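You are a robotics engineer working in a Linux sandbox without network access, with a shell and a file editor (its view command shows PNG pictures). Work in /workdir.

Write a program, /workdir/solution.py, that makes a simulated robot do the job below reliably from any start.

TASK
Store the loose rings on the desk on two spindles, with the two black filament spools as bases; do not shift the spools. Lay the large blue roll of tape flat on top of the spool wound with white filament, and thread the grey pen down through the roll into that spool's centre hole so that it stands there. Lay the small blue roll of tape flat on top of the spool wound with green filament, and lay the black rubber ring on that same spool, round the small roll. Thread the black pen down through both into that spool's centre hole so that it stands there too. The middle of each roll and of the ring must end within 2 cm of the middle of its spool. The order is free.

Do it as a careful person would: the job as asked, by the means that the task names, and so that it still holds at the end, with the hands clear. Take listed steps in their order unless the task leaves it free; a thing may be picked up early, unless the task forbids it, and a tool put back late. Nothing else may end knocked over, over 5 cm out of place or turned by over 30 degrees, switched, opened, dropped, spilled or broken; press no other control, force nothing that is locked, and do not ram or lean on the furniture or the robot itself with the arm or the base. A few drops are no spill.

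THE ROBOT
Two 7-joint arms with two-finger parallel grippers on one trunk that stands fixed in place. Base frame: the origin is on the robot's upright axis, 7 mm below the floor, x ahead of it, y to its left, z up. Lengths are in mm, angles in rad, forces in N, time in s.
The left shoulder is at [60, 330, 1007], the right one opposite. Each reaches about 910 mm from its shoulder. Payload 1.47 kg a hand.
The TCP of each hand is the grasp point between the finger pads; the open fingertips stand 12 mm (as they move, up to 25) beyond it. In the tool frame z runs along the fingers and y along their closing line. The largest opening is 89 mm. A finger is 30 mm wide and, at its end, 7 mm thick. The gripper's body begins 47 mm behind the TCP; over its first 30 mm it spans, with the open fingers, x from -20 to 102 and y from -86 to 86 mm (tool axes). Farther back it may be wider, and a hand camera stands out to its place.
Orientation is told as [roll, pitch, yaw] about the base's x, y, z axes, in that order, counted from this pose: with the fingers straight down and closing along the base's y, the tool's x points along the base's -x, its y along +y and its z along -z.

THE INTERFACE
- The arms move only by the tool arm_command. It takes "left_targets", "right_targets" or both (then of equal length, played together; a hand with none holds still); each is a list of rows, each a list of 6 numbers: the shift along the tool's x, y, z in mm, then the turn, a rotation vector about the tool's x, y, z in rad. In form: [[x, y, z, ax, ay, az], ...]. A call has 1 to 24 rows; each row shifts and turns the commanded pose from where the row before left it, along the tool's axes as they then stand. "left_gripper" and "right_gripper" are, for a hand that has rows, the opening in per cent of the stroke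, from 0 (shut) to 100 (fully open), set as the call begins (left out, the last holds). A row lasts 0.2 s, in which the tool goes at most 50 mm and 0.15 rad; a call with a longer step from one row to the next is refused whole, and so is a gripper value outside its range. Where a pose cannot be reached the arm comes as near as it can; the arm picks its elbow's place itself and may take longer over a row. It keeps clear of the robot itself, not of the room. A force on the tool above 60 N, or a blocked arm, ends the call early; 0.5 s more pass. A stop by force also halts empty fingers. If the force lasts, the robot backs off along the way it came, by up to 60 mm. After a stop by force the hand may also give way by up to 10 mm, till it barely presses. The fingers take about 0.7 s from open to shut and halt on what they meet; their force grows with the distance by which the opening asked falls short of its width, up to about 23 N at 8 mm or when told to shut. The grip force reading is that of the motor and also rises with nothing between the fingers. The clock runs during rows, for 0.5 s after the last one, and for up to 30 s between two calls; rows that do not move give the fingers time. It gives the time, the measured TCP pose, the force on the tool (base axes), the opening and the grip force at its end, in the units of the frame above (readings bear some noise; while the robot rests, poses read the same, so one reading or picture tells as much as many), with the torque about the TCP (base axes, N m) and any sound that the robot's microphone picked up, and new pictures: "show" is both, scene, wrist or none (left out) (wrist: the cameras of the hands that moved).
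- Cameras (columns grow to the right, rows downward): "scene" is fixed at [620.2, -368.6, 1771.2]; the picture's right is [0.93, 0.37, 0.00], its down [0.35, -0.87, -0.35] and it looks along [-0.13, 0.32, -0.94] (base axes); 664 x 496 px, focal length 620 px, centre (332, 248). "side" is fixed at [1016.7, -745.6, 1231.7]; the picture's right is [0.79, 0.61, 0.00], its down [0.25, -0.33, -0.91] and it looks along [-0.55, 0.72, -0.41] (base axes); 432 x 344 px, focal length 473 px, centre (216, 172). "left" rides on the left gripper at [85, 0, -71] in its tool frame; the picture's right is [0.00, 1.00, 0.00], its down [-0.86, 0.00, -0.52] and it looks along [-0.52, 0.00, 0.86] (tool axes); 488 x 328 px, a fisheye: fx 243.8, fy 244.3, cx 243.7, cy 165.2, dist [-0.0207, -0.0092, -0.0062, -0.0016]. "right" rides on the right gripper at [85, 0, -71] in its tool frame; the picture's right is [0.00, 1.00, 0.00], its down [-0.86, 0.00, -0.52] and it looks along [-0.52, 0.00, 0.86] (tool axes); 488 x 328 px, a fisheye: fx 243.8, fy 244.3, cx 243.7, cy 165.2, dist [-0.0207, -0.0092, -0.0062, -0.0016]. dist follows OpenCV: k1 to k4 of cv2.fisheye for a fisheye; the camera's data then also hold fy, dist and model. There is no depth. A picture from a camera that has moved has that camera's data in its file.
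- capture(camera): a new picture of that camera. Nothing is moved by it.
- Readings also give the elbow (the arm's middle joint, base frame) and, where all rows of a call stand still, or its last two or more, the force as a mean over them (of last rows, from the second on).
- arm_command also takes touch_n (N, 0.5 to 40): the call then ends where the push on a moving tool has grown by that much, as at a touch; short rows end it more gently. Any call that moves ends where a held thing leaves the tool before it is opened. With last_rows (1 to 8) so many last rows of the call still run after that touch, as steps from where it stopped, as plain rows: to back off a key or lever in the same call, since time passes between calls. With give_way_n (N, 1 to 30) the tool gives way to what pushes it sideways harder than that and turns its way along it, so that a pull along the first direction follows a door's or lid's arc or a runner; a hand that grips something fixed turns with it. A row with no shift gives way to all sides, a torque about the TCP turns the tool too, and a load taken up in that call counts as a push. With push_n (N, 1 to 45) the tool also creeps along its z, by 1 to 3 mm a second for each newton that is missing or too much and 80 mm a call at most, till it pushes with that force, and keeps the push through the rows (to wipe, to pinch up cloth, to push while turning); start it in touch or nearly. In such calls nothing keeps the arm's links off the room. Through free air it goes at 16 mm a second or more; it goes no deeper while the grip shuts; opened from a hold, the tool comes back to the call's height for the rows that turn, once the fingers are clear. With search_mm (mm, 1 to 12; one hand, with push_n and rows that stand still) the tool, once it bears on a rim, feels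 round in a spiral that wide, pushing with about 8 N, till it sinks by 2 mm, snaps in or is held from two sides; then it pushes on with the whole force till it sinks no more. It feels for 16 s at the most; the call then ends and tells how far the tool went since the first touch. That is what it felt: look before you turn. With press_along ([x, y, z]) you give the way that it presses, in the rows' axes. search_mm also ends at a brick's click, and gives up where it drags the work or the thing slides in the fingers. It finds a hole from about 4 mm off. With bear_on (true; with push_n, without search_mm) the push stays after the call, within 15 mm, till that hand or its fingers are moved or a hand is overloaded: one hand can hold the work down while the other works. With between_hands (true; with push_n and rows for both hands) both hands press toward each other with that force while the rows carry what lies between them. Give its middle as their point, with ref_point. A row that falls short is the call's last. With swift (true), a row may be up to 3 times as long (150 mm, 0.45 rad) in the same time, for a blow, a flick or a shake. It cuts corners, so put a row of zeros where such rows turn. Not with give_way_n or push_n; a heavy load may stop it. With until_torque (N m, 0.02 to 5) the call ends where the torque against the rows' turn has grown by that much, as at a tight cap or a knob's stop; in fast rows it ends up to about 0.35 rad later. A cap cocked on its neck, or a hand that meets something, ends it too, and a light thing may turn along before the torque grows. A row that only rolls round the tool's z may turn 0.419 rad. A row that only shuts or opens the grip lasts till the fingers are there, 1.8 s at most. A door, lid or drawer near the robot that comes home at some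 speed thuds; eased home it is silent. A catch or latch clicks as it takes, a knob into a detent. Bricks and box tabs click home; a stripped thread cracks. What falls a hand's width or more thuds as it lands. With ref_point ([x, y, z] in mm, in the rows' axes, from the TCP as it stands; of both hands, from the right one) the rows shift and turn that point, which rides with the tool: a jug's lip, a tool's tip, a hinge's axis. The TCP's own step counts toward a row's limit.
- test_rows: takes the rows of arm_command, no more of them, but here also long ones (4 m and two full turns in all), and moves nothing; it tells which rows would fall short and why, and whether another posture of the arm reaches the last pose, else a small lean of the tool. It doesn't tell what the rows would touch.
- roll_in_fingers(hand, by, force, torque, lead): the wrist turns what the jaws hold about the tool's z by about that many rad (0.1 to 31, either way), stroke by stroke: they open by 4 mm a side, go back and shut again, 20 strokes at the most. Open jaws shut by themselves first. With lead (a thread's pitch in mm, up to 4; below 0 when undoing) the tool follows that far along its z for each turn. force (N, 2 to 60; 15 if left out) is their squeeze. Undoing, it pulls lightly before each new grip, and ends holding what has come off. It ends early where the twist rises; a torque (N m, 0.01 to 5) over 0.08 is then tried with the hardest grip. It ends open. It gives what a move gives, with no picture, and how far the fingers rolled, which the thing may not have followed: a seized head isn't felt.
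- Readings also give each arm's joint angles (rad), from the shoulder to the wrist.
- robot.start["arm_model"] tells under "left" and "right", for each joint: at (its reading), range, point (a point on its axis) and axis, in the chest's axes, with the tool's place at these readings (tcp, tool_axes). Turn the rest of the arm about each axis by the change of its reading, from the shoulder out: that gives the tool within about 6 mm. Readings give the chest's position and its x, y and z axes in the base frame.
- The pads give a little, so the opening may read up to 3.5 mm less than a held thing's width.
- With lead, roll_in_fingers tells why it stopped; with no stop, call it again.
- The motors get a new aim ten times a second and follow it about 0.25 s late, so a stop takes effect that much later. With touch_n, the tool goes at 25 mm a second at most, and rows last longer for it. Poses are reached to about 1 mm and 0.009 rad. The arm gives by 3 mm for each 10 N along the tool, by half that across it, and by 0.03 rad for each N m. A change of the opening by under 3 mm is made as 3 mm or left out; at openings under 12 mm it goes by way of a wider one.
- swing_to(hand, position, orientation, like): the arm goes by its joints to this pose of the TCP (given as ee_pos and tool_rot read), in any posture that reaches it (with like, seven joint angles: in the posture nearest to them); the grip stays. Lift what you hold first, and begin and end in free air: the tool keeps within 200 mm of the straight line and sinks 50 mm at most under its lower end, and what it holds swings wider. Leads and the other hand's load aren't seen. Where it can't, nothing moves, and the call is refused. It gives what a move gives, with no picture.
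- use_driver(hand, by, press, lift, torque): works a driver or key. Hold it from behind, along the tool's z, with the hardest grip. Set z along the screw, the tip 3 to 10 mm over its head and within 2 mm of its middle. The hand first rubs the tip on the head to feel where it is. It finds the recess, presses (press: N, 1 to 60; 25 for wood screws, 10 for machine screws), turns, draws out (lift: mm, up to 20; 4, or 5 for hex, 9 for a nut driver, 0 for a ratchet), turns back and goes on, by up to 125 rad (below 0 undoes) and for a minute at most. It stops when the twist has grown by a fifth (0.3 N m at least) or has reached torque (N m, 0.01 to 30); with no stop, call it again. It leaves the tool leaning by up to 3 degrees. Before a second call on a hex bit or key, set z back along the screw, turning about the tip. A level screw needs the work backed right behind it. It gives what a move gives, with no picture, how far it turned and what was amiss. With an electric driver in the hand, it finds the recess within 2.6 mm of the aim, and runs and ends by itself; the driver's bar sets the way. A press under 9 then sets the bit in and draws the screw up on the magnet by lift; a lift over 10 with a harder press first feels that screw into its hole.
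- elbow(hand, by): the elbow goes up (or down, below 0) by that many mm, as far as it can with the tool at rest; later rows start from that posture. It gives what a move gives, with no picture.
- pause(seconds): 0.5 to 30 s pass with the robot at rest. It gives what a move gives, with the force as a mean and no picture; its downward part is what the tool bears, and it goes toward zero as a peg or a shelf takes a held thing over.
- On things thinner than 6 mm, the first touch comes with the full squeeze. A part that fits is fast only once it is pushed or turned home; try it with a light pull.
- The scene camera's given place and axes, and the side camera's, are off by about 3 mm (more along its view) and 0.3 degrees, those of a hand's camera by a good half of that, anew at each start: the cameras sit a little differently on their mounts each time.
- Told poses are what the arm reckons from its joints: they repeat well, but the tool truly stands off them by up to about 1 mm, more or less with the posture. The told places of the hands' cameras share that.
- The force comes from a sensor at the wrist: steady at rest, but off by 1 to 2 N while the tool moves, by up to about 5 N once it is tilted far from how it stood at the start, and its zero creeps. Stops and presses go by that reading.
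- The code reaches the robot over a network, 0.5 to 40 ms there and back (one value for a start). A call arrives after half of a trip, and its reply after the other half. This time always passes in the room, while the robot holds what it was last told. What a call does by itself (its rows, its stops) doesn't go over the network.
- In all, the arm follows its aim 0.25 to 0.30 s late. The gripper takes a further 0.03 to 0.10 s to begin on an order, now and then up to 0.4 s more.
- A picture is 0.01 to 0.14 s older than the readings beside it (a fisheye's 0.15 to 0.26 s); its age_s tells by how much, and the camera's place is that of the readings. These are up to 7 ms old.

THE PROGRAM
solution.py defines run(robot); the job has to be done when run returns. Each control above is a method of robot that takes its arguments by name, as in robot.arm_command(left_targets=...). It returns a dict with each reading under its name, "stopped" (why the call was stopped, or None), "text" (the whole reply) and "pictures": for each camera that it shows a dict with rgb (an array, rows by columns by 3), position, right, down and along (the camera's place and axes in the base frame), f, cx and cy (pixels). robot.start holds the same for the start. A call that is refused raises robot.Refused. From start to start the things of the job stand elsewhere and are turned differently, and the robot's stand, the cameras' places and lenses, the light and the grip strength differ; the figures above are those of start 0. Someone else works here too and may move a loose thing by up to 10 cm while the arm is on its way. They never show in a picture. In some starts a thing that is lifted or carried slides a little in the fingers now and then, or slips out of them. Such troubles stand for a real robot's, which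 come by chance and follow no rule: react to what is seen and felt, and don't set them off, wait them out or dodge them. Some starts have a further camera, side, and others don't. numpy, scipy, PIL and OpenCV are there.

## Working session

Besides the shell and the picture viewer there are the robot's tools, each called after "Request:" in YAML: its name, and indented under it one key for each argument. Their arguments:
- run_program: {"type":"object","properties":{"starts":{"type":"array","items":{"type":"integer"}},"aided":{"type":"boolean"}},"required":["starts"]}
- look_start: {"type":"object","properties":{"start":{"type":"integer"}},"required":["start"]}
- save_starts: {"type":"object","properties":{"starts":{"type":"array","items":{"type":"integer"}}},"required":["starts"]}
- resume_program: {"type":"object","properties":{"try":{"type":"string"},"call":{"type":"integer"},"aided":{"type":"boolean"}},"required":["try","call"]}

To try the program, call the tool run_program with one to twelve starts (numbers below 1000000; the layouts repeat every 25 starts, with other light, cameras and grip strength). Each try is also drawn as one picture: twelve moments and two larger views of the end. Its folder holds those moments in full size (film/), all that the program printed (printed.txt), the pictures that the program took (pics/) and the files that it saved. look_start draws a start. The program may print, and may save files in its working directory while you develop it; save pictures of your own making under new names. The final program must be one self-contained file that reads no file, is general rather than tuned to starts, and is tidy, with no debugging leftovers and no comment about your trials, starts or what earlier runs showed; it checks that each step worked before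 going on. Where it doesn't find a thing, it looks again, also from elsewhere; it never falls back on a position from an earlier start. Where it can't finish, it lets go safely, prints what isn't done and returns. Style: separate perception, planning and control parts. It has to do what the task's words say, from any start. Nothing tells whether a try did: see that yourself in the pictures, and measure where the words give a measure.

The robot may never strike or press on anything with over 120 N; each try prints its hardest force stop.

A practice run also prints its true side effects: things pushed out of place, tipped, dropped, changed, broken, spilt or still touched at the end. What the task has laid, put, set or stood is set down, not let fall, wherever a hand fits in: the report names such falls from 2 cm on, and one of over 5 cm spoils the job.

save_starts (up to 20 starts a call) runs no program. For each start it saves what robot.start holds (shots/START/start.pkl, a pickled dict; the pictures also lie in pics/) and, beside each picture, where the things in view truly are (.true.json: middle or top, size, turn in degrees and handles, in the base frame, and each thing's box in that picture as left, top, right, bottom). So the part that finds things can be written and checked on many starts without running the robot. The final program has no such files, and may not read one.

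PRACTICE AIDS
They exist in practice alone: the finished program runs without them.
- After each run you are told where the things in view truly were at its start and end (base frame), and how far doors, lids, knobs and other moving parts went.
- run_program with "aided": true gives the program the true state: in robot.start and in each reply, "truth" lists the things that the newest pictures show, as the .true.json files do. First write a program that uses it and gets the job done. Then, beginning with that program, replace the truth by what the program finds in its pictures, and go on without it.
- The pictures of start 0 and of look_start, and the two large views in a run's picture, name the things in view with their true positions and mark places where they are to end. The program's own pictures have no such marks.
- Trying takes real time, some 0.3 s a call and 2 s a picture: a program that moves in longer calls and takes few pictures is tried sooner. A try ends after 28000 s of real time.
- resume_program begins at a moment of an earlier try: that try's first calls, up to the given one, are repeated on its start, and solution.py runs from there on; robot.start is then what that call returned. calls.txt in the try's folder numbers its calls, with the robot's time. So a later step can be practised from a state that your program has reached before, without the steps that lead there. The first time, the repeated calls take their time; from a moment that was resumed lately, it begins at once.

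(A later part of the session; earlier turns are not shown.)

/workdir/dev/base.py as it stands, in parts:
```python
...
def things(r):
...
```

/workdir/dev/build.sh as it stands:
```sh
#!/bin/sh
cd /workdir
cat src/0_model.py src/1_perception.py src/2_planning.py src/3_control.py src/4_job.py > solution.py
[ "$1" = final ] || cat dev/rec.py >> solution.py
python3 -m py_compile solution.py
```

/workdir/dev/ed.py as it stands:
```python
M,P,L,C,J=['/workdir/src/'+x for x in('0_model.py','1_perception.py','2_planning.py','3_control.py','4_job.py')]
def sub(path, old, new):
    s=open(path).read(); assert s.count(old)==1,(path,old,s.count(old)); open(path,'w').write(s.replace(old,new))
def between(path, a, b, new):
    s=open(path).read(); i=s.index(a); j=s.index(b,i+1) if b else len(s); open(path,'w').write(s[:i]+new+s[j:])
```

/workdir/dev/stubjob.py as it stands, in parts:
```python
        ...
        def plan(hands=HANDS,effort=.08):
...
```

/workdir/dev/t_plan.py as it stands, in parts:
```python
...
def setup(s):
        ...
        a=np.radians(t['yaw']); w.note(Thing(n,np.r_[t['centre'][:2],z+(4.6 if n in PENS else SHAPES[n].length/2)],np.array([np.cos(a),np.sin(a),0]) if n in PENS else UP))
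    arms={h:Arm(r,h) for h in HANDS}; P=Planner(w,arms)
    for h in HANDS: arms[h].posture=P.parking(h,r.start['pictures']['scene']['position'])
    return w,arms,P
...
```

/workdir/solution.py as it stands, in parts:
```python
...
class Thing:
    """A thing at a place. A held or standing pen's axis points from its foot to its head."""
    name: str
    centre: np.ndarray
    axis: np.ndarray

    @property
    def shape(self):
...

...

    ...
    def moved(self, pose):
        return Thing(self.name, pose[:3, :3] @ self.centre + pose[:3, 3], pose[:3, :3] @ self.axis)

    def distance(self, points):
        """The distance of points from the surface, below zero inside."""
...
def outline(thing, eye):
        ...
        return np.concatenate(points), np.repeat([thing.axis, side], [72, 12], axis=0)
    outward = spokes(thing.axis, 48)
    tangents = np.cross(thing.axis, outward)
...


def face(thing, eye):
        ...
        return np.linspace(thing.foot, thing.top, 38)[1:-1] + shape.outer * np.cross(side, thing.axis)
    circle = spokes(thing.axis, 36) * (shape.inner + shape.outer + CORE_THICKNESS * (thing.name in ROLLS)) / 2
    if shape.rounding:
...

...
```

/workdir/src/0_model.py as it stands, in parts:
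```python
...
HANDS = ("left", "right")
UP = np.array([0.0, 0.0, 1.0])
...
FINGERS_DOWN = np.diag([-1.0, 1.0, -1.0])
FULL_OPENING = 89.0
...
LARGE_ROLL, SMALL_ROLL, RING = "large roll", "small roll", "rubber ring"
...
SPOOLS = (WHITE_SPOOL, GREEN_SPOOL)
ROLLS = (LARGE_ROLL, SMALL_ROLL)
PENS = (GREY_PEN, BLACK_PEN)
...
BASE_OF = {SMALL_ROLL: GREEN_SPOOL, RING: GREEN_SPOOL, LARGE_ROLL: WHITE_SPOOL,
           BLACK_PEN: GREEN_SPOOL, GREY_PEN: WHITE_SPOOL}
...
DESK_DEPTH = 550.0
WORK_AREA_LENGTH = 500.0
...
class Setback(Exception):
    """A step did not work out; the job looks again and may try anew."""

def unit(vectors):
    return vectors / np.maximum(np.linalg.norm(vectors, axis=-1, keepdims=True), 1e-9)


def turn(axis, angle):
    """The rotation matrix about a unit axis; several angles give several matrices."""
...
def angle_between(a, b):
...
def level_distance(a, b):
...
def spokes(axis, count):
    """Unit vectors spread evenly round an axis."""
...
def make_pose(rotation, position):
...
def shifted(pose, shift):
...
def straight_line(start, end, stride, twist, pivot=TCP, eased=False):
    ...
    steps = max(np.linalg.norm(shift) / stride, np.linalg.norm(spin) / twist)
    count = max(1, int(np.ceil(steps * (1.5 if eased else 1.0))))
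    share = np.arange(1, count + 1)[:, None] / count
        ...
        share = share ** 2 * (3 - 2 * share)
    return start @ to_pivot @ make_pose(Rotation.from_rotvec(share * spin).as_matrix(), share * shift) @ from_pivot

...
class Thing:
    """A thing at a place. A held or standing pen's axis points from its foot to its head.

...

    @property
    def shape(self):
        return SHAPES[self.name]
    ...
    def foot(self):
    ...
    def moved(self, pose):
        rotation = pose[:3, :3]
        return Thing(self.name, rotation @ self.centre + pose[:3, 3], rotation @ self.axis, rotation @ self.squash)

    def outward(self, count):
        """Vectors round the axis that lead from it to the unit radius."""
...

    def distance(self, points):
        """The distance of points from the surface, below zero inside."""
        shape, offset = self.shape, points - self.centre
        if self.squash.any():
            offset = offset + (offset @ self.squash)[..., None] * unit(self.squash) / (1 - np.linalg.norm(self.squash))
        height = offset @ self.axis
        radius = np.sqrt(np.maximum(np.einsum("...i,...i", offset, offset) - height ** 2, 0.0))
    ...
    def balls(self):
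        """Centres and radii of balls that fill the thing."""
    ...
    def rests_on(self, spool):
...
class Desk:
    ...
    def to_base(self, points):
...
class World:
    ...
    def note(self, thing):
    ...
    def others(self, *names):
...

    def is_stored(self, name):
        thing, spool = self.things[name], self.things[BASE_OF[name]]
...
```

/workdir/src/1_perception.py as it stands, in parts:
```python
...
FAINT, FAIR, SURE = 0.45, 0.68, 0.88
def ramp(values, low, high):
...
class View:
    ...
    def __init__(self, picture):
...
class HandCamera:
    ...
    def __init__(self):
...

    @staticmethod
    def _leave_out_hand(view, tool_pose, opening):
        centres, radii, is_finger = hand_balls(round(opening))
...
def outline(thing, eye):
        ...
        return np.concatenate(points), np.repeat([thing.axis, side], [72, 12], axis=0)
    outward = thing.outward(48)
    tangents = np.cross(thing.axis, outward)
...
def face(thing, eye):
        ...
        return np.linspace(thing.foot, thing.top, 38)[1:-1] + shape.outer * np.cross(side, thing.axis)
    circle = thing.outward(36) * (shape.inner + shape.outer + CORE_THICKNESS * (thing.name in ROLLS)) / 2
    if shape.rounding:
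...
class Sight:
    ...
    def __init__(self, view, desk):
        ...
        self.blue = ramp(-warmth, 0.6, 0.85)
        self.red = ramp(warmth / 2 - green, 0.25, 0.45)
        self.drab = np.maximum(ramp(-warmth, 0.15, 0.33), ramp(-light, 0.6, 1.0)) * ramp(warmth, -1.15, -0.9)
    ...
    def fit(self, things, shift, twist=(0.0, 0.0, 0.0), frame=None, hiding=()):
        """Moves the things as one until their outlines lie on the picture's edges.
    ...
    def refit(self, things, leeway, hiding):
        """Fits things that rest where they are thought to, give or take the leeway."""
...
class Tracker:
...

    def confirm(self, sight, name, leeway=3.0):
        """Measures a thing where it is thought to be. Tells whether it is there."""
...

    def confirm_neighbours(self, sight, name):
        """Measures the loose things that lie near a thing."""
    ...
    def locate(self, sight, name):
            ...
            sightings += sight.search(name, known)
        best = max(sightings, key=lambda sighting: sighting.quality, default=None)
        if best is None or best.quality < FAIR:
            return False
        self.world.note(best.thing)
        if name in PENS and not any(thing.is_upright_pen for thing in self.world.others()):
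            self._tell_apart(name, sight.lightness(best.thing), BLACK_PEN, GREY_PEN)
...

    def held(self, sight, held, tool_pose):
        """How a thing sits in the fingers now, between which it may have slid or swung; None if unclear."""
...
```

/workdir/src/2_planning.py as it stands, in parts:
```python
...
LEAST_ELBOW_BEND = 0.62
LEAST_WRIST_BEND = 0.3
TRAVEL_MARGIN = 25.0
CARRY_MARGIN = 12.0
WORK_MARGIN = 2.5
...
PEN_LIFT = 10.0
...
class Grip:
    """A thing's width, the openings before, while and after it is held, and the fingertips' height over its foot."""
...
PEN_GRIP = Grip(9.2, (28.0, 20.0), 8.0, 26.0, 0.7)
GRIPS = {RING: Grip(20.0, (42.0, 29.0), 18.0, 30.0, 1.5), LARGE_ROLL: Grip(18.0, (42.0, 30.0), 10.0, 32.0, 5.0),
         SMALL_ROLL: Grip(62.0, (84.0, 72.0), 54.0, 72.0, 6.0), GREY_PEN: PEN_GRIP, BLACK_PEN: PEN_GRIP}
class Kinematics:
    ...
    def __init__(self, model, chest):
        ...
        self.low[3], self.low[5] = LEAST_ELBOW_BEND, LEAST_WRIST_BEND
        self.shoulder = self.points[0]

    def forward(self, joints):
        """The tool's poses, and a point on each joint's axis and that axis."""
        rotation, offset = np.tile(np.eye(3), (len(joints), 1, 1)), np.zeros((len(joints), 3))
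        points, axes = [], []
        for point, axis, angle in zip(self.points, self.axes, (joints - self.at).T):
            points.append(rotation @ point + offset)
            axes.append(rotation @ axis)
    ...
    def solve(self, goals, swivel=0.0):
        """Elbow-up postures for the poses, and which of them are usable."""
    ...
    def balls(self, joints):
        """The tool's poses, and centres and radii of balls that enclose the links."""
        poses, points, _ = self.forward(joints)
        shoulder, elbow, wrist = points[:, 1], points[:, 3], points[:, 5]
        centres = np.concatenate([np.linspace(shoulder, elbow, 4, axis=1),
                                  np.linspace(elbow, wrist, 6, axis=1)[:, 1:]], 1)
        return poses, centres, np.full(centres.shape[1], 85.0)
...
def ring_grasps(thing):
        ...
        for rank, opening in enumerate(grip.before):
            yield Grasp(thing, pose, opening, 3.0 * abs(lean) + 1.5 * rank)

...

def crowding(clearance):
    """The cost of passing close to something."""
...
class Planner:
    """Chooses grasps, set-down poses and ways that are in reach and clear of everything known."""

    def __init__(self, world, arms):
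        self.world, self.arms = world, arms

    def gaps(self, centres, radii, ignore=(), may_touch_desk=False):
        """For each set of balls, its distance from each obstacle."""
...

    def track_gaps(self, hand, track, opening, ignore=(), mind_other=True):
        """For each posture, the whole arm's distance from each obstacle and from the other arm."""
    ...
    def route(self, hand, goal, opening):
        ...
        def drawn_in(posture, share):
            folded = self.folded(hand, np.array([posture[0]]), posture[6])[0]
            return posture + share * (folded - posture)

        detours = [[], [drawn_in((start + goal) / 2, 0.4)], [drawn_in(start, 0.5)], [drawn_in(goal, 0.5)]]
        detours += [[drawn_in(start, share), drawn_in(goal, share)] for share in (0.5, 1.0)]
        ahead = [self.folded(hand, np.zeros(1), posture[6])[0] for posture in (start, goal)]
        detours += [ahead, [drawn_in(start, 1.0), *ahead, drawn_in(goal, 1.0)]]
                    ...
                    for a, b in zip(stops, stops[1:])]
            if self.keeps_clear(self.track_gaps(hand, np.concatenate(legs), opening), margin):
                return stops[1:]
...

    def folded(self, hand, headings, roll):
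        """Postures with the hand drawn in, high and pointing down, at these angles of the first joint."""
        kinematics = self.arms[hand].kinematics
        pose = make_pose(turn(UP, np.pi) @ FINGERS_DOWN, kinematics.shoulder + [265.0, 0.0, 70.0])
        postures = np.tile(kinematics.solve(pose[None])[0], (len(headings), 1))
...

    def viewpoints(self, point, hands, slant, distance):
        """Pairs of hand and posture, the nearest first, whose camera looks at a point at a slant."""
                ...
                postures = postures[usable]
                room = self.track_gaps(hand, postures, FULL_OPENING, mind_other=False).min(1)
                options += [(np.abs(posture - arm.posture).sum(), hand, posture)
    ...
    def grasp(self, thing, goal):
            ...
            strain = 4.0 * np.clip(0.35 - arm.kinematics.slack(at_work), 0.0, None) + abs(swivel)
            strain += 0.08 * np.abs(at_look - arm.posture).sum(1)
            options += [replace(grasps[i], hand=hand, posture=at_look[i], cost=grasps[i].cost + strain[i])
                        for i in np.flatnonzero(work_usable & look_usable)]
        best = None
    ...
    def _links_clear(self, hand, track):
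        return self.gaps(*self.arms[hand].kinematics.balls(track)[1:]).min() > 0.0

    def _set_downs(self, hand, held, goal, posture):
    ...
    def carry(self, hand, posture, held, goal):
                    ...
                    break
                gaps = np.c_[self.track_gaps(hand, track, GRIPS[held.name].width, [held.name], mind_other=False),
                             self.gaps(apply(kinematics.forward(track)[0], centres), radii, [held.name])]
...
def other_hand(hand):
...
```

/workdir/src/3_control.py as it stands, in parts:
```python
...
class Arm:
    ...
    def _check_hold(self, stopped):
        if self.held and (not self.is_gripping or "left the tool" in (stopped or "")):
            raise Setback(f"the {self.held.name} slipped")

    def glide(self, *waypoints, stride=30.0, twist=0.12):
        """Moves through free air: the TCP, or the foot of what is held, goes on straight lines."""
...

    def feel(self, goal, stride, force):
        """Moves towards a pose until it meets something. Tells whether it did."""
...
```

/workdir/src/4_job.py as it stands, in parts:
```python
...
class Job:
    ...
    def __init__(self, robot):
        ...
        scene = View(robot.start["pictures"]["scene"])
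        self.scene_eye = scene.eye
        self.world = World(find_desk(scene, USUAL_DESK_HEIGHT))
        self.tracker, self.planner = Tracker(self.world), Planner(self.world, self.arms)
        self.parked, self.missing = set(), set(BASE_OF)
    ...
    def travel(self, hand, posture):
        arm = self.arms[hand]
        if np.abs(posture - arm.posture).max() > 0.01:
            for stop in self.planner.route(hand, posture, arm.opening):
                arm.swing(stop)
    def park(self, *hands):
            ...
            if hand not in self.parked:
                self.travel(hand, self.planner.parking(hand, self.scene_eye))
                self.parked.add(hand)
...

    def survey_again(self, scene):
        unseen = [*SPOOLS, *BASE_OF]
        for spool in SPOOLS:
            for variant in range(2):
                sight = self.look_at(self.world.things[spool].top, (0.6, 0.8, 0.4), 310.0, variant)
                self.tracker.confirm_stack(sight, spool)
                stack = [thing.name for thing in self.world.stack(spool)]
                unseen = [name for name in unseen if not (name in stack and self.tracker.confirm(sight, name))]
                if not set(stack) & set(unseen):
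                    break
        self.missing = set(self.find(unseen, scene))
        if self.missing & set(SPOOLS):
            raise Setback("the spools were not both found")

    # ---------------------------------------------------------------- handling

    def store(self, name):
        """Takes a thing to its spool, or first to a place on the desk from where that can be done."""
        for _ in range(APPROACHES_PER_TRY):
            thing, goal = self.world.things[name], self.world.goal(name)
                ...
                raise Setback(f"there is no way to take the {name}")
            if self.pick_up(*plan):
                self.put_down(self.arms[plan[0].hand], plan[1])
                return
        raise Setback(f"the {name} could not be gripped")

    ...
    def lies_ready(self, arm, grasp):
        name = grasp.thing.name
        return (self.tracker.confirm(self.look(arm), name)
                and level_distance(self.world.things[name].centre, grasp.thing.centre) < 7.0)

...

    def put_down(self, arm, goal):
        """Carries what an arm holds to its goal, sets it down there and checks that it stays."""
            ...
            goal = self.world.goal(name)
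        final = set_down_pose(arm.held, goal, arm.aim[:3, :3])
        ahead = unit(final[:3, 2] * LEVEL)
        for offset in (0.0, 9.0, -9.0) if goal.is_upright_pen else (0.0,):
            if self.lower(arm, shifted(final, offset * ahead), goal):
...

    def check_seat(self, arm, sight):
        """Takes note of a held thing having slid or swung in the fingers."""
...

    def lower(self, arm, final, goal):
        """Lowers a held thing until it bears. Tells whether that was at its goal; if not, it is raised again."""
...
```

```bash
cd /workdir && python3 dev/calls.py runs/017_start4 233 256 | cut -c1-170; python3 dev/tr.py runs/017_start4 232 244 | cut -c1-150
```

```text
234 309.5 set_opening<pick_up r [ 540 -170  767] w 10.6 g 18.9 F [0 1 2] 
235 310.5 set_opening<pick_up r [ 540 -170  767] w 10.6 g 19.4 F [0 2 2] 
236 311.3 glide<put_down r [ 539 -170  776] w 10.6 g 19.5 F [-1  2  2]  black pen[582,-192,752]t0
237 316.6 glide<put_down r [ 566 -278  848] w 10.6 g 18.9 F [-1  1  1]  black pen[599,-280,806]t76
238 320.8 glide<put_down r [ 608 -249  870] w 9.6 g 26.2 F [-1  1  2]  black pen[629,-261,808]t91
241 323.8 glide<put_down r [ 608 -249  936] w 9.6 g 26.1 F [-1  1  2]  black pen[628,-261,874]t91
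242 325.9 glide<put_down r [ 652 -123  935] w 9.6 g 25.8 F [-1  1  1]  black pen[672,-134,873]t91
245 327.8 glide<lower r [ 654 -122  938] w 9.6 g 25.4 F [-1  2  2]  black pen[678,-137,878]t95
246 330.9 feel<lower r [ 655 -123  908] w 9.6 g 26.4 F [-1  2  3] row 13 : the force on the tool changed by  black pen[679,-137,847]t95
247 332.0 glide<lower r [ 655 -123  937] w 9.6 g 25.9 F [-1  2  2]  black pen[679,-138,877]t95
248 332.9 glide<lower r [ 662 -128  937] w 9.6 g 26.0 F [-1  2  2]  black pen[686,-142,877]t95
249 334.6 feel<lower r [ 662 -128  927] w 9.6 g 26.6 F [-1  1  3] row 6 : the force on the tool changed by a black pen[686,-142,867]t94
250 335.4 glide<lower r [ 662 -128  937] w 9.6 g 25.8 F [-1  1  1]  black pen[686,-142,877]t94
251 336.2 glide<lower r [ 647 -119  937] w 9.6 g 25.6 F [-1  1  2]  black pen[671,-133,877]t94
252 341.5 feel<lower r [ 647 -119  868] w 9.6 g 25.5 F [-2  2  3]  black pen[671,-133,808]t94
253 342.6 feel<lower r [ 647 -119  868] w 9.6 g 26.4 F [-1  2  3] row 1 : the force on the tool changed by a
254 343.7 set_opening<release r [ 647 -119  868] w 26.1 g 0.0 F [-1  2  2]  black pen[665,-125,807]t100
255 345.7 glide<release r [591 -86 958] w 26.1 g 0.1 F [-1  2  1] 
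233     black pen 0 -1 0 ax[-0.89,0.46,0.0] v1.00 e0.89 c1.00
235  pick_up [G(right cost1.2 lean45 o28 [534,-166,766]) black pen[673,-135,807]] -> True
240     black pen -4 3 10 ax[0.07,-0.04,1.0] v0.81 e0.78 c0.84
244     green spool 0 0 0  v2.39 e0.74 c0.98
```

```bash
cd /workdir && python3 - <<'E'
exec(open('/workdir/dev/ed.py').read())
# back to the round ring
between(M,'''    """A thing at a place.''','    @property\n    def shape','''    """A thing at a place. A held or standing pen's axis points from its foot to its head."""
    name: str
    centre: np.ndarray
    axis: np.ndarray

''')
between(M,'        rotation = pose[:3, :3]\n        return Thing','    def distance','''        return Thing(self.name, pose[:3, :3] @ self.centre + pose[:3, 3], pose[:3, :3] @ self.axis)

''')
between(M,'        if self.squash.any():','        height = offset','')
sub(P,'outward = thing.outward(48)','outward = spokes(thing.axis, 48)')
sub(P,'circle = thing.outward(36)','circle = spokes(thing.axis, 36)')
between(M,'    count = max(1, int(np.ceil(steps','    return start @ to_pivot','''    rows = np.arange(max(1, int(np.ceil(steps))) + 2 * eased) + 1
    paces = np.minimum(np.minimum(rows, rows[::-1]), 3 if eased else 1)
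    share = np.cumsum(paces)[:, None] / paces.sum()
''')
sub(M,'''    def is_stored(self, name):''','''    def base_under(self, thing):
        """The name of the spool that a thing rests on, or None."""
        return next((spool.name for spool in self.others() if spool.name in SPOOLS and thing.rests_on(spool)), None)

    def is_stored(self, name):''')
sub(M,'''

def unit(vectors):''','''

class Slip(Setback):
    """A thing has left the fingers or no longer sits well in them."""


def unit(vectors):''')
# ---------------- perception
sub(P,'ramp(warmth / 2 - green, 0.25, 0.45)','ramp(np.maximum(warmth, warmth / 2 - green), 0.2, 0.4)')
between(P,'    def confirm(self, sight','    def confirm_neighbours','''    def _accept(self, sighting):
        """Notes a sighting if it is good enough; less is asked of dark things on a black spool."""
        dark_on_dark = sighting.thing.name not in ROLLS and self.world.base_under(sighting.thing)
        if sighting.quality < (FAINT if dark_on_dark else FAIR):
            return False
        self.world.note(sighting.thing)
        return True

    def confirm(self, sight, name, leeway=8.0):
        """Measures a thing where it is thought to be. Tells whether it is there."""
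        return self._accept(sight.refit([self.world.things[name]], leeway, self.world.others(name)))

    def confirm_stack(self, sight, spool, held=()):
        """Measures a spool with the rings on it. As these hide it, a small shift counts only if it is bare."""
        stack = [thing for thing in self.world.stack(spool) if thing.name not in PENS]
        sighting = sight.refit(stack, 4.0, [*self.world.others(*(thing.name for thing in stack)), *held])
        if sighting.quality > FAIR and (len(stack) == 1 or level_distance(sighting.thing.centre, stack[0].centre) > 7.0):
            for thing in stack:
                self.world.note(thing.moved(sighting.motion))
        return sighting

''')
sub(P,'''        best = max(sightings, key=lambda sighting: sighting.quality, default=None)
        if best is None or best.quality < FAIR:
            return False
        self.world.note(best.thing)
''','''        best = max(sightings, key=lambda sighting: sighting.quality, default=None)
        if best is None or not self._accept(best):
            return False
''')
between(P,'    def held(self, sight',None,'''    def seat(self, sight, held, tool_pose):
        """How a held thing sits in the fingers now, in the tool frame; the same one unless it clearly moved."""
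        twist = (0.0, 0.1, 0.0) if held.name in PENS else (0.03, 0.05, 0.03)
        sighting = sight.fit([held.moved(tool_pose)], (2.0, 1.5, 2.0), twist, tool_pose, self.world.others(held.name))
        seen = sighting.thing.moved(np.linalg.inv(tool_pose))
        if sighting.quality < FAINT or angle_between(seen.axis, held.axis) > 0.3:
            raise Slip(f"the {held.name} is askew in the fingers")
        squashing = 5.0 * (held.name == RING)
        return seen if np.linalg.norm(seen.foot - held.foot) > 4.5 + squashing else held
''')
# ---------------- planning
sub(L,'Grip(20.0, (42.0, 29.0), 18.0, 30.0, 1.5)','Grip(20.0, (42.0, 29.0), 10.0, 30.0, 1.5)')
sub(L,'''    def __init__(self, world, arms):
        self.world, self.arms = world, arms
''','''    def __init__(self, world, arms, scene_eye):
        self.world, self.arms, self.scene_eye = world, arms, scene_eye
        self.parking_headings = {hand: self._parking_heading(hand) for hand in HANDS}
''')
sub(L,'''        centres = np.concatenate([np.linspace(shoulder, elbow, 4, axis=1),
''','''        centres = np.concatenate([np.linspace(shoulder - UP * 200.0, shoulder - UP * 100.0, 2, axis=1),
                                  np.linspace(shoulder, elbow, 4, axis=1),
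''')
between(L,'    def track_gaps(','    @staticmethod\n    def keeps_clear','''    def track_gaps(self, hand, track, opening, other_posture, ignore=()):
        """For each posture, the arm's distance from each obstacle and the other arm, and the hand's from its own base."""
        centres, radii = self._body(hand, track, opening)
        other_centres, other_radii = self._body(other_hand(hand), other_posture[None], FULL_OPENING)
        robot = [[(cdist(own, other_centres[0]) - other_radii - radii[:, None]).min(),
                  (cdist(own[LINK_BALLS:], own[:BASE_BALLS]) - radii[:BASE_BALLS] - radii[LINK_BALLS:, None]).min()]
                 for own in centres]
        return np.c_[self.gaps(centres[:, BASE_BALLS:], radii[BASE_BALLS:], ignore), robot]

''')
sub(L,'LEAST_WRIST_BEND = 0.3\n','LEAST_WRIST_BEND = 0.3\nBASE_BALLS, LINK_BALLS = 3, 11\n')
sub(L,'centres and radii of balls that enclose the links."""','centres and radii of balls that enclose the links, from the base on."""')
sub(L,'self.track_gaps(hand, np.concatenate(legs), opening), margin)','self.track_gaps(hand, np.concatenate(legs), opening, other_posture), margin)')
sub(L,'''        arm = self.arms[hand]
        start = arm.posture
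''','''        start, other_posture = self.arms[hand].posture, self.arms[other_hand(hand)].posture
''')
between(L,'    def folded(','    def viewpoints','''    def parking(self, hand):
        return self.arms[hand].kinematics.folded(self.parking_headings[hand], self.arms[hand].posture[6])

    def _parking_heading(self, hand):
        """The heading to which the folded arm can turn to be off the work area and out of the scene camera's sight."""
        headings, rolls = np.linspace(0.3, -1.7, 21), np.linspace(-2.4, 2.4, 4)
        postures = np.array([self.arms[hand].kinematics.folded(*pair) for pair in product(headings, rolls)])
        centres, radii = self._body(hand, postures, FULL_OPENING)
        centres, radii = centres[:, BASE_BALLS:].reshape(len(headings), -1, 3), np.tile(radii[BASE_BALLS:], len(rolls))
        area = self.world.desk.to_base(list(product(np.linspace(0, WORK_AREA_LENGTH, 6),
                                                    np.linspace(0, DESK_DEPTH, 6), [0.0])))
        sight = np.concatenate([*np.linspace(area, self.scene_eye, 12), area + UP * 350.0])
        aside = np.array([(cdist(body, sight).min(1) - radii).min() for body in centres])
        room = np.minimum.accumulate(self.gaps(centres, radii).min(1))
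        return headings[np.argmax(np.minimum(aside, 130.0) + 3 * np.minimum(room, 50.0) - 1000.0 * (room < TRAVEL_MARGIN)
                                  - 20 * np.abs(headings))]

''')
sub(L,'''            folded = self.folded(hand, np.array([posture[0]]), posture[6])[0]
            return posture + share * (folded - posture)
''','''            return posture + share * (folded(posture[0], posture[6]) - posture)
''')
sub(L,'''self.arms[other_hand(hand)].posture

        def drawn_in''','''self.arms[other_hand(hand)].posture
        folded = self.arms[hand].kinematics.folded

        def drawn_in''')
sub(L,'ahead = [self.folded(hand, np.zeros(1), posture[6])[0] for posture in (start, goal)]','ahead = [folded(0.0, posture[6]) for posture in (start, goal)]')
sub(L,'''        self.shoulder = self.points[0]
''','''        self.shoulder = self.points[0]
        drawn_in = make_pose(turn(UP, np.pi) @ FINGERS_DOWN, self.shoulder + [265.0, 0.0, 70.0])
        self.fold = self.solve(drawn_in[None])[0][0, 1:6]

    def folded(self, heading, roll):
        """The posture with the hand drawn in, high and pointing down, at these angles of the outer joints."""
        return np.r_[heading, self.fold, roll]
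''')
sub(L,'self.track_gaps(hand, postures, FULL_OPENING, mind_other=False)','self.track_gaps(hand, postures, FULL_OPENING, self.parking(other_hand(hand)))')
sub(L,'''        return self.gaps(*self.arms[hand].kinematics.balls(track)[1:]).min() > 0.0
''','''        """Whether the links are clear of the room, and the whole arm of the robot."""
        _, centres, radii = self.arms[hand].kinematics.balls(track)
        return (self.gaps(centres[:, BASE_BALLS:], radii[BASE_BALLS:]).min() > 0.0
                and self.track_gaps(hand, track, FULL_OPENING, self.parking(other_hand(hand)))[:, -2:].min() > CARRY_MARGIN)
''')
sub(L,'''self.track_gaps(hand, track, GRIPS[held.name].width, [held.name], mind_other=False),''','''self.track_gaps(hand, track, GRIPS[held.name].width, other_posture, [held.name]),''')
sub(L,'''        kinematics = self.arms[hand].kinematics
        start, (centres, radii)''','''        kinematics, other_posture = self.arms[hand].kinematics, self.parking(other_hand(hand))
        start, (centres, radii)''')
sub(L,'''self._parking_heading(hand) for hand in HANDS}
''','''self._parking_heading(hand) for hand in HANDS}
        self.failed = []
''')
sub(L,'''            strain += 0.08 * np.abs(at_look - arm.posture).sum(1)
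''','''            strain += 0.08 * np.abs(at_look - arm.posture).sum(1)
            strain += sum(3.0 * likeness(poses, failed.pose) for failed in self.failed if failed.hand == hand)
''')
sub(L,'def crowding(','''def likeness(poses, pose):
    """From 0 to 1, how near poses are to another one."""
    difference = (poses - pose)[:, :3] / [1.0, 1.0, 1.0, 60.0]
    return np.exp(-(difference ** 2).sum((1, 2)))


def crowding(''')
sub(L,'3.0 * abs(lean) + 1.5 * rank)','3.0 * abs(lean) + 4.0 * lean ** 2 + 1.5 * rank)')
# ---------------- control
sub(C,'raise Setback(f"the {self.held.name} slipped")','raise Slip(f"the {self.held.name} slipped")')
sub(C,'stride=30.0, twist=0.12','stride=28.0, twist=0.13')
# ---------------- job
sub(J,'        self.scene_eye = scene.eye\n','')
sub(J,'Planner(self.world, self.arms)','Planner(self.world, self.arms, scene.eye)')
sub(J,'self.planner.parking(hand, self.scene_eye)','self.planner.parking(hand)')
between(J,'    def survey_again','    # ---------------------------------------------------------------- handling','''    def survey_again(self, scene):
        seen = [name for spool in SPOOLS for name in self.inspect(spool)]
        self.missing = set(self.find([name for name in (*SPOOLS, *BASE_OF) if name not in seen], scene))
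        if self.missing & set(SPOOLS):
            raise Setback("the spools were not both found")

    def inspect(self, spool):
        """Looks closely at a spool and what should be on it. Returns the names of those that are there."""
        seen, stack = set(), [thing.name for thing in self.world.stack(spool)]
        for variant in range(3):
            sight = self.look_at(self.world.things[spool].top, (0.6, 0.8, 0.4), 310.0, variant)
            if self.tracker.confirm_stack(sight, spool).quality > FAIR:
                seen.add(spool)
            seen.update([name for name in stack[1:] if name not in seen and self.tracker.confirm(sight, name)])
            if len(seen) == len(stack):
                break
        return seen

''')
sub(J,'''            if self.pick_up(*plan):
                self.put_down(self.arms[plan[0].hand], plan[1])
                return
''','''            grasp, goal = plan
            try:
                if self.pick_up(grasp, goal):
                    self.carry(self.arms[grasp.hand], goal)
                    self.put_down(self.arms[grasp.hand], goal)
                    return
            except Setback as setback:
                if not isinstance(setback, Slip) or self.tries[name] > 2:
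                    self.planner.failed.append(grasp)
                raise
            if approach > 2:
                self.planner.failed.append(grasp)
''')
sub(J,'for _ in range(APPROACHES_PER_TRY):','for approach in range(APPROACHES_PER_TRY):')
sub(J,'self.tracker.confirm(self.look(arm), name)\n                and','self.tracker.confirm(self.look(arm), name, 3.0)\n                and')
between(J,'    def put_down(','        final = set_down_pose','''    def carry(self, arm, goal):
        """Takes what an arm holds to just over its goal, once it is seen to sit well in the fingers."""
        way = self.plan_carry(arm, goal)
        first_legs = 2 if goal.is_upright_pen else 1
        arm.carry(way[:first_legs])
        arm.carry(self.plan_carry(arm, goal) if self.seat_has_changed(arm) else way[first_legs:])

    def plan_carry(self, arm, goal):
        way = self.planner.carry(arm.hand, arm.posture, arm.held, goal)
        if not way:
            raise Setback(f"there is no way to carry the {goal.name}")
        return way

    def seat_has_changed(self, arm):
        """Takes note of how a held thing sits. Sliding and swinging look alike in a pen, so it feels for the desk too."""
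        sight, pose, aim = self.look(arm), arm.pose, arm.aim
        if self.tracker.seat(sight, arm.held, pose) is arm.held:
            return False
        if arm.held.moved(pose).is_upright_pen:
            if arm.feel(shifted(aim, -UP * (PEN_LIFT + 4.0)), 1.0, 1.5):
                slide = arm.held.moved(arm.pose).foot[2] - self.world.desk.height
                arm.held = replace(arm.held, centre=arm.held.centre - slide * arm.held.axis)
            arm.glide(aim)
        arm.held = self.tracker.seat(sight, arm.held, pose)
        return True

    def put_down(self, arm, goal):
        """Sets a held thing down at its goal and checks that it stays there."""
        name = goal.name
        if spool := self.world.base_under(goal):
            sight = self.look(arm)
            stack = self.tracker.confirm_stack(sight, spool, [arm.held.moved(arm.pose)])
            if stack.in_view > 0.5 and stack.quality < FAINT:
                raise Setback(f"the {spool} is no longer where it was")
            if name not in PENS:
                arm.held = self.tracker.seat(sight, arm.held, arm.pose)
            goal = self.world.goal(name)
''')
between(J,'    def check_seat(','    def lower(','')
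sub(C,'''    def feel(self''','''    def carry(self, way):
        """Glides through poses and remembers them as the way back."""
        for pose in way:
            self.glide(pose)
            self.trail.append(pose)

    def feel(self''')
sub(J,'for offset in (0.0, 9.0, -9.0)','for offset in (0.0, -9.0, 9.0)')
E
dev/build.sh; sed -i "s/P=Planner(w,arms)/P=Planner(w,arms,np.array(r.start['pictures']['scene']['position']))/; s/P.parking(h,r.start\['pictures'\]\['scene'\]\['position'\])/P.parking(h)/; s/    if len(w.things)<8.*/    o.append(np.round(list(P.parking_headings.values()),1))/; s/    arms={h:Arm/    w.note(Thing(TOY,w.desk.to_base([267,98,27]),UP)); arms={h:Arm/" dev/t_plan.py
export OMP_NUM_THREADS=1; (timeout 550 python3 dev/t_plan.py 0 1 2 3 4 5 6 > /tmp/p1.txt 2>&1 & timeout 550 python3 dev/t_plan.py 7 8 9 10 11 12 13 14 > /tmp/p2.txt 2>&1; wait); cat /tmp/p1.txt /tmp/p2.txt | sed 's/ o[0-9]* w[0-9] [01]s//g'
```

```text
0 | [-0.  -0.5] | r c0.5 l0 | r c1.6 l-10 | l c0.4 l0 | l c1.1 l45 | l c1.0 l45
1 | [-1.3 -0. ] | l c1.3 l-10 | l c0.4 l0 | l c1.0 l0 | RELAYl c6.0 l22 o28 w4 4s | l c1.8 l45
2 | [-0.  -0.7] | r c0.6 l0 | r c2.0 l-20 | l c0.4 l0 | r c1.5 l45 | l c0.7 l45
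3 | [-0.2 -0.2] | r c0.7 l0 | l c2.6 l20 | l c0.4 l0 | l c1.2 l45 | l c0.8 l45
4 | [-0.  -0.2] | r c0.6 l0 | l c3.0 l-20 | l c0.3 l0 | r c1.4 l45 | l c0.9 l45
5 | [-0.  -0.5] | r c0.5 l0 | r c1.3 l0 | l c0.4 l0 | r c2.7 l22 | l c1.2 l45
6 | [-0.2 -0.1] | r c0.5 l0 | l c2.2 l20 | l c0.2 l0 | l c1.2 l45 | r c1.1 l45
7 | [-0.1 -0.4] | r c0.7 l0 | r c2.0 l-20 | l c0.4 l0 | r c1.2 l45 | l c0.9 l45
8 | [-0.  -0.7] | r c0.8 l0 | r c1.5 l-10 | l c0.4 l0 | l c1.9 l38 | l c1.4 l45
9 | [-0.  -0.4] | r c0.5 l0 | r c2.3 l-20 | l c0.4 l0 | r c1.1 l45 | l c0.7 l45
10 | [-0.3 -0.1] | r c0.5 l0 | l c3.1 l28 | l c0.2 l0 | l c1.0 l45 | l c0.9 l45
11 | [-0.  -0.4] | r c0.5 l0 | r c3.7 l28 | l c0.3 l0 | r c1.1 l45 | r c0.9 l45
12 | [-0.1 -0.1] | r c1.3 l-10 | r c2.3 l-20 | l c0.4 l0 | l c1.5 l45 | l c0.9 l45
13 | [-0.  -0.5] | r c1.2 l10 | r c0.6 l0 | l c0.4 l0 | r c1.0 l45 | l c1.3 l45
14 | [-0.  -0.3] | r c0.7 l0 | r c3.2 l28 | l c0.7 l0 | r c1.0 l45 | l c1.1 l45
```

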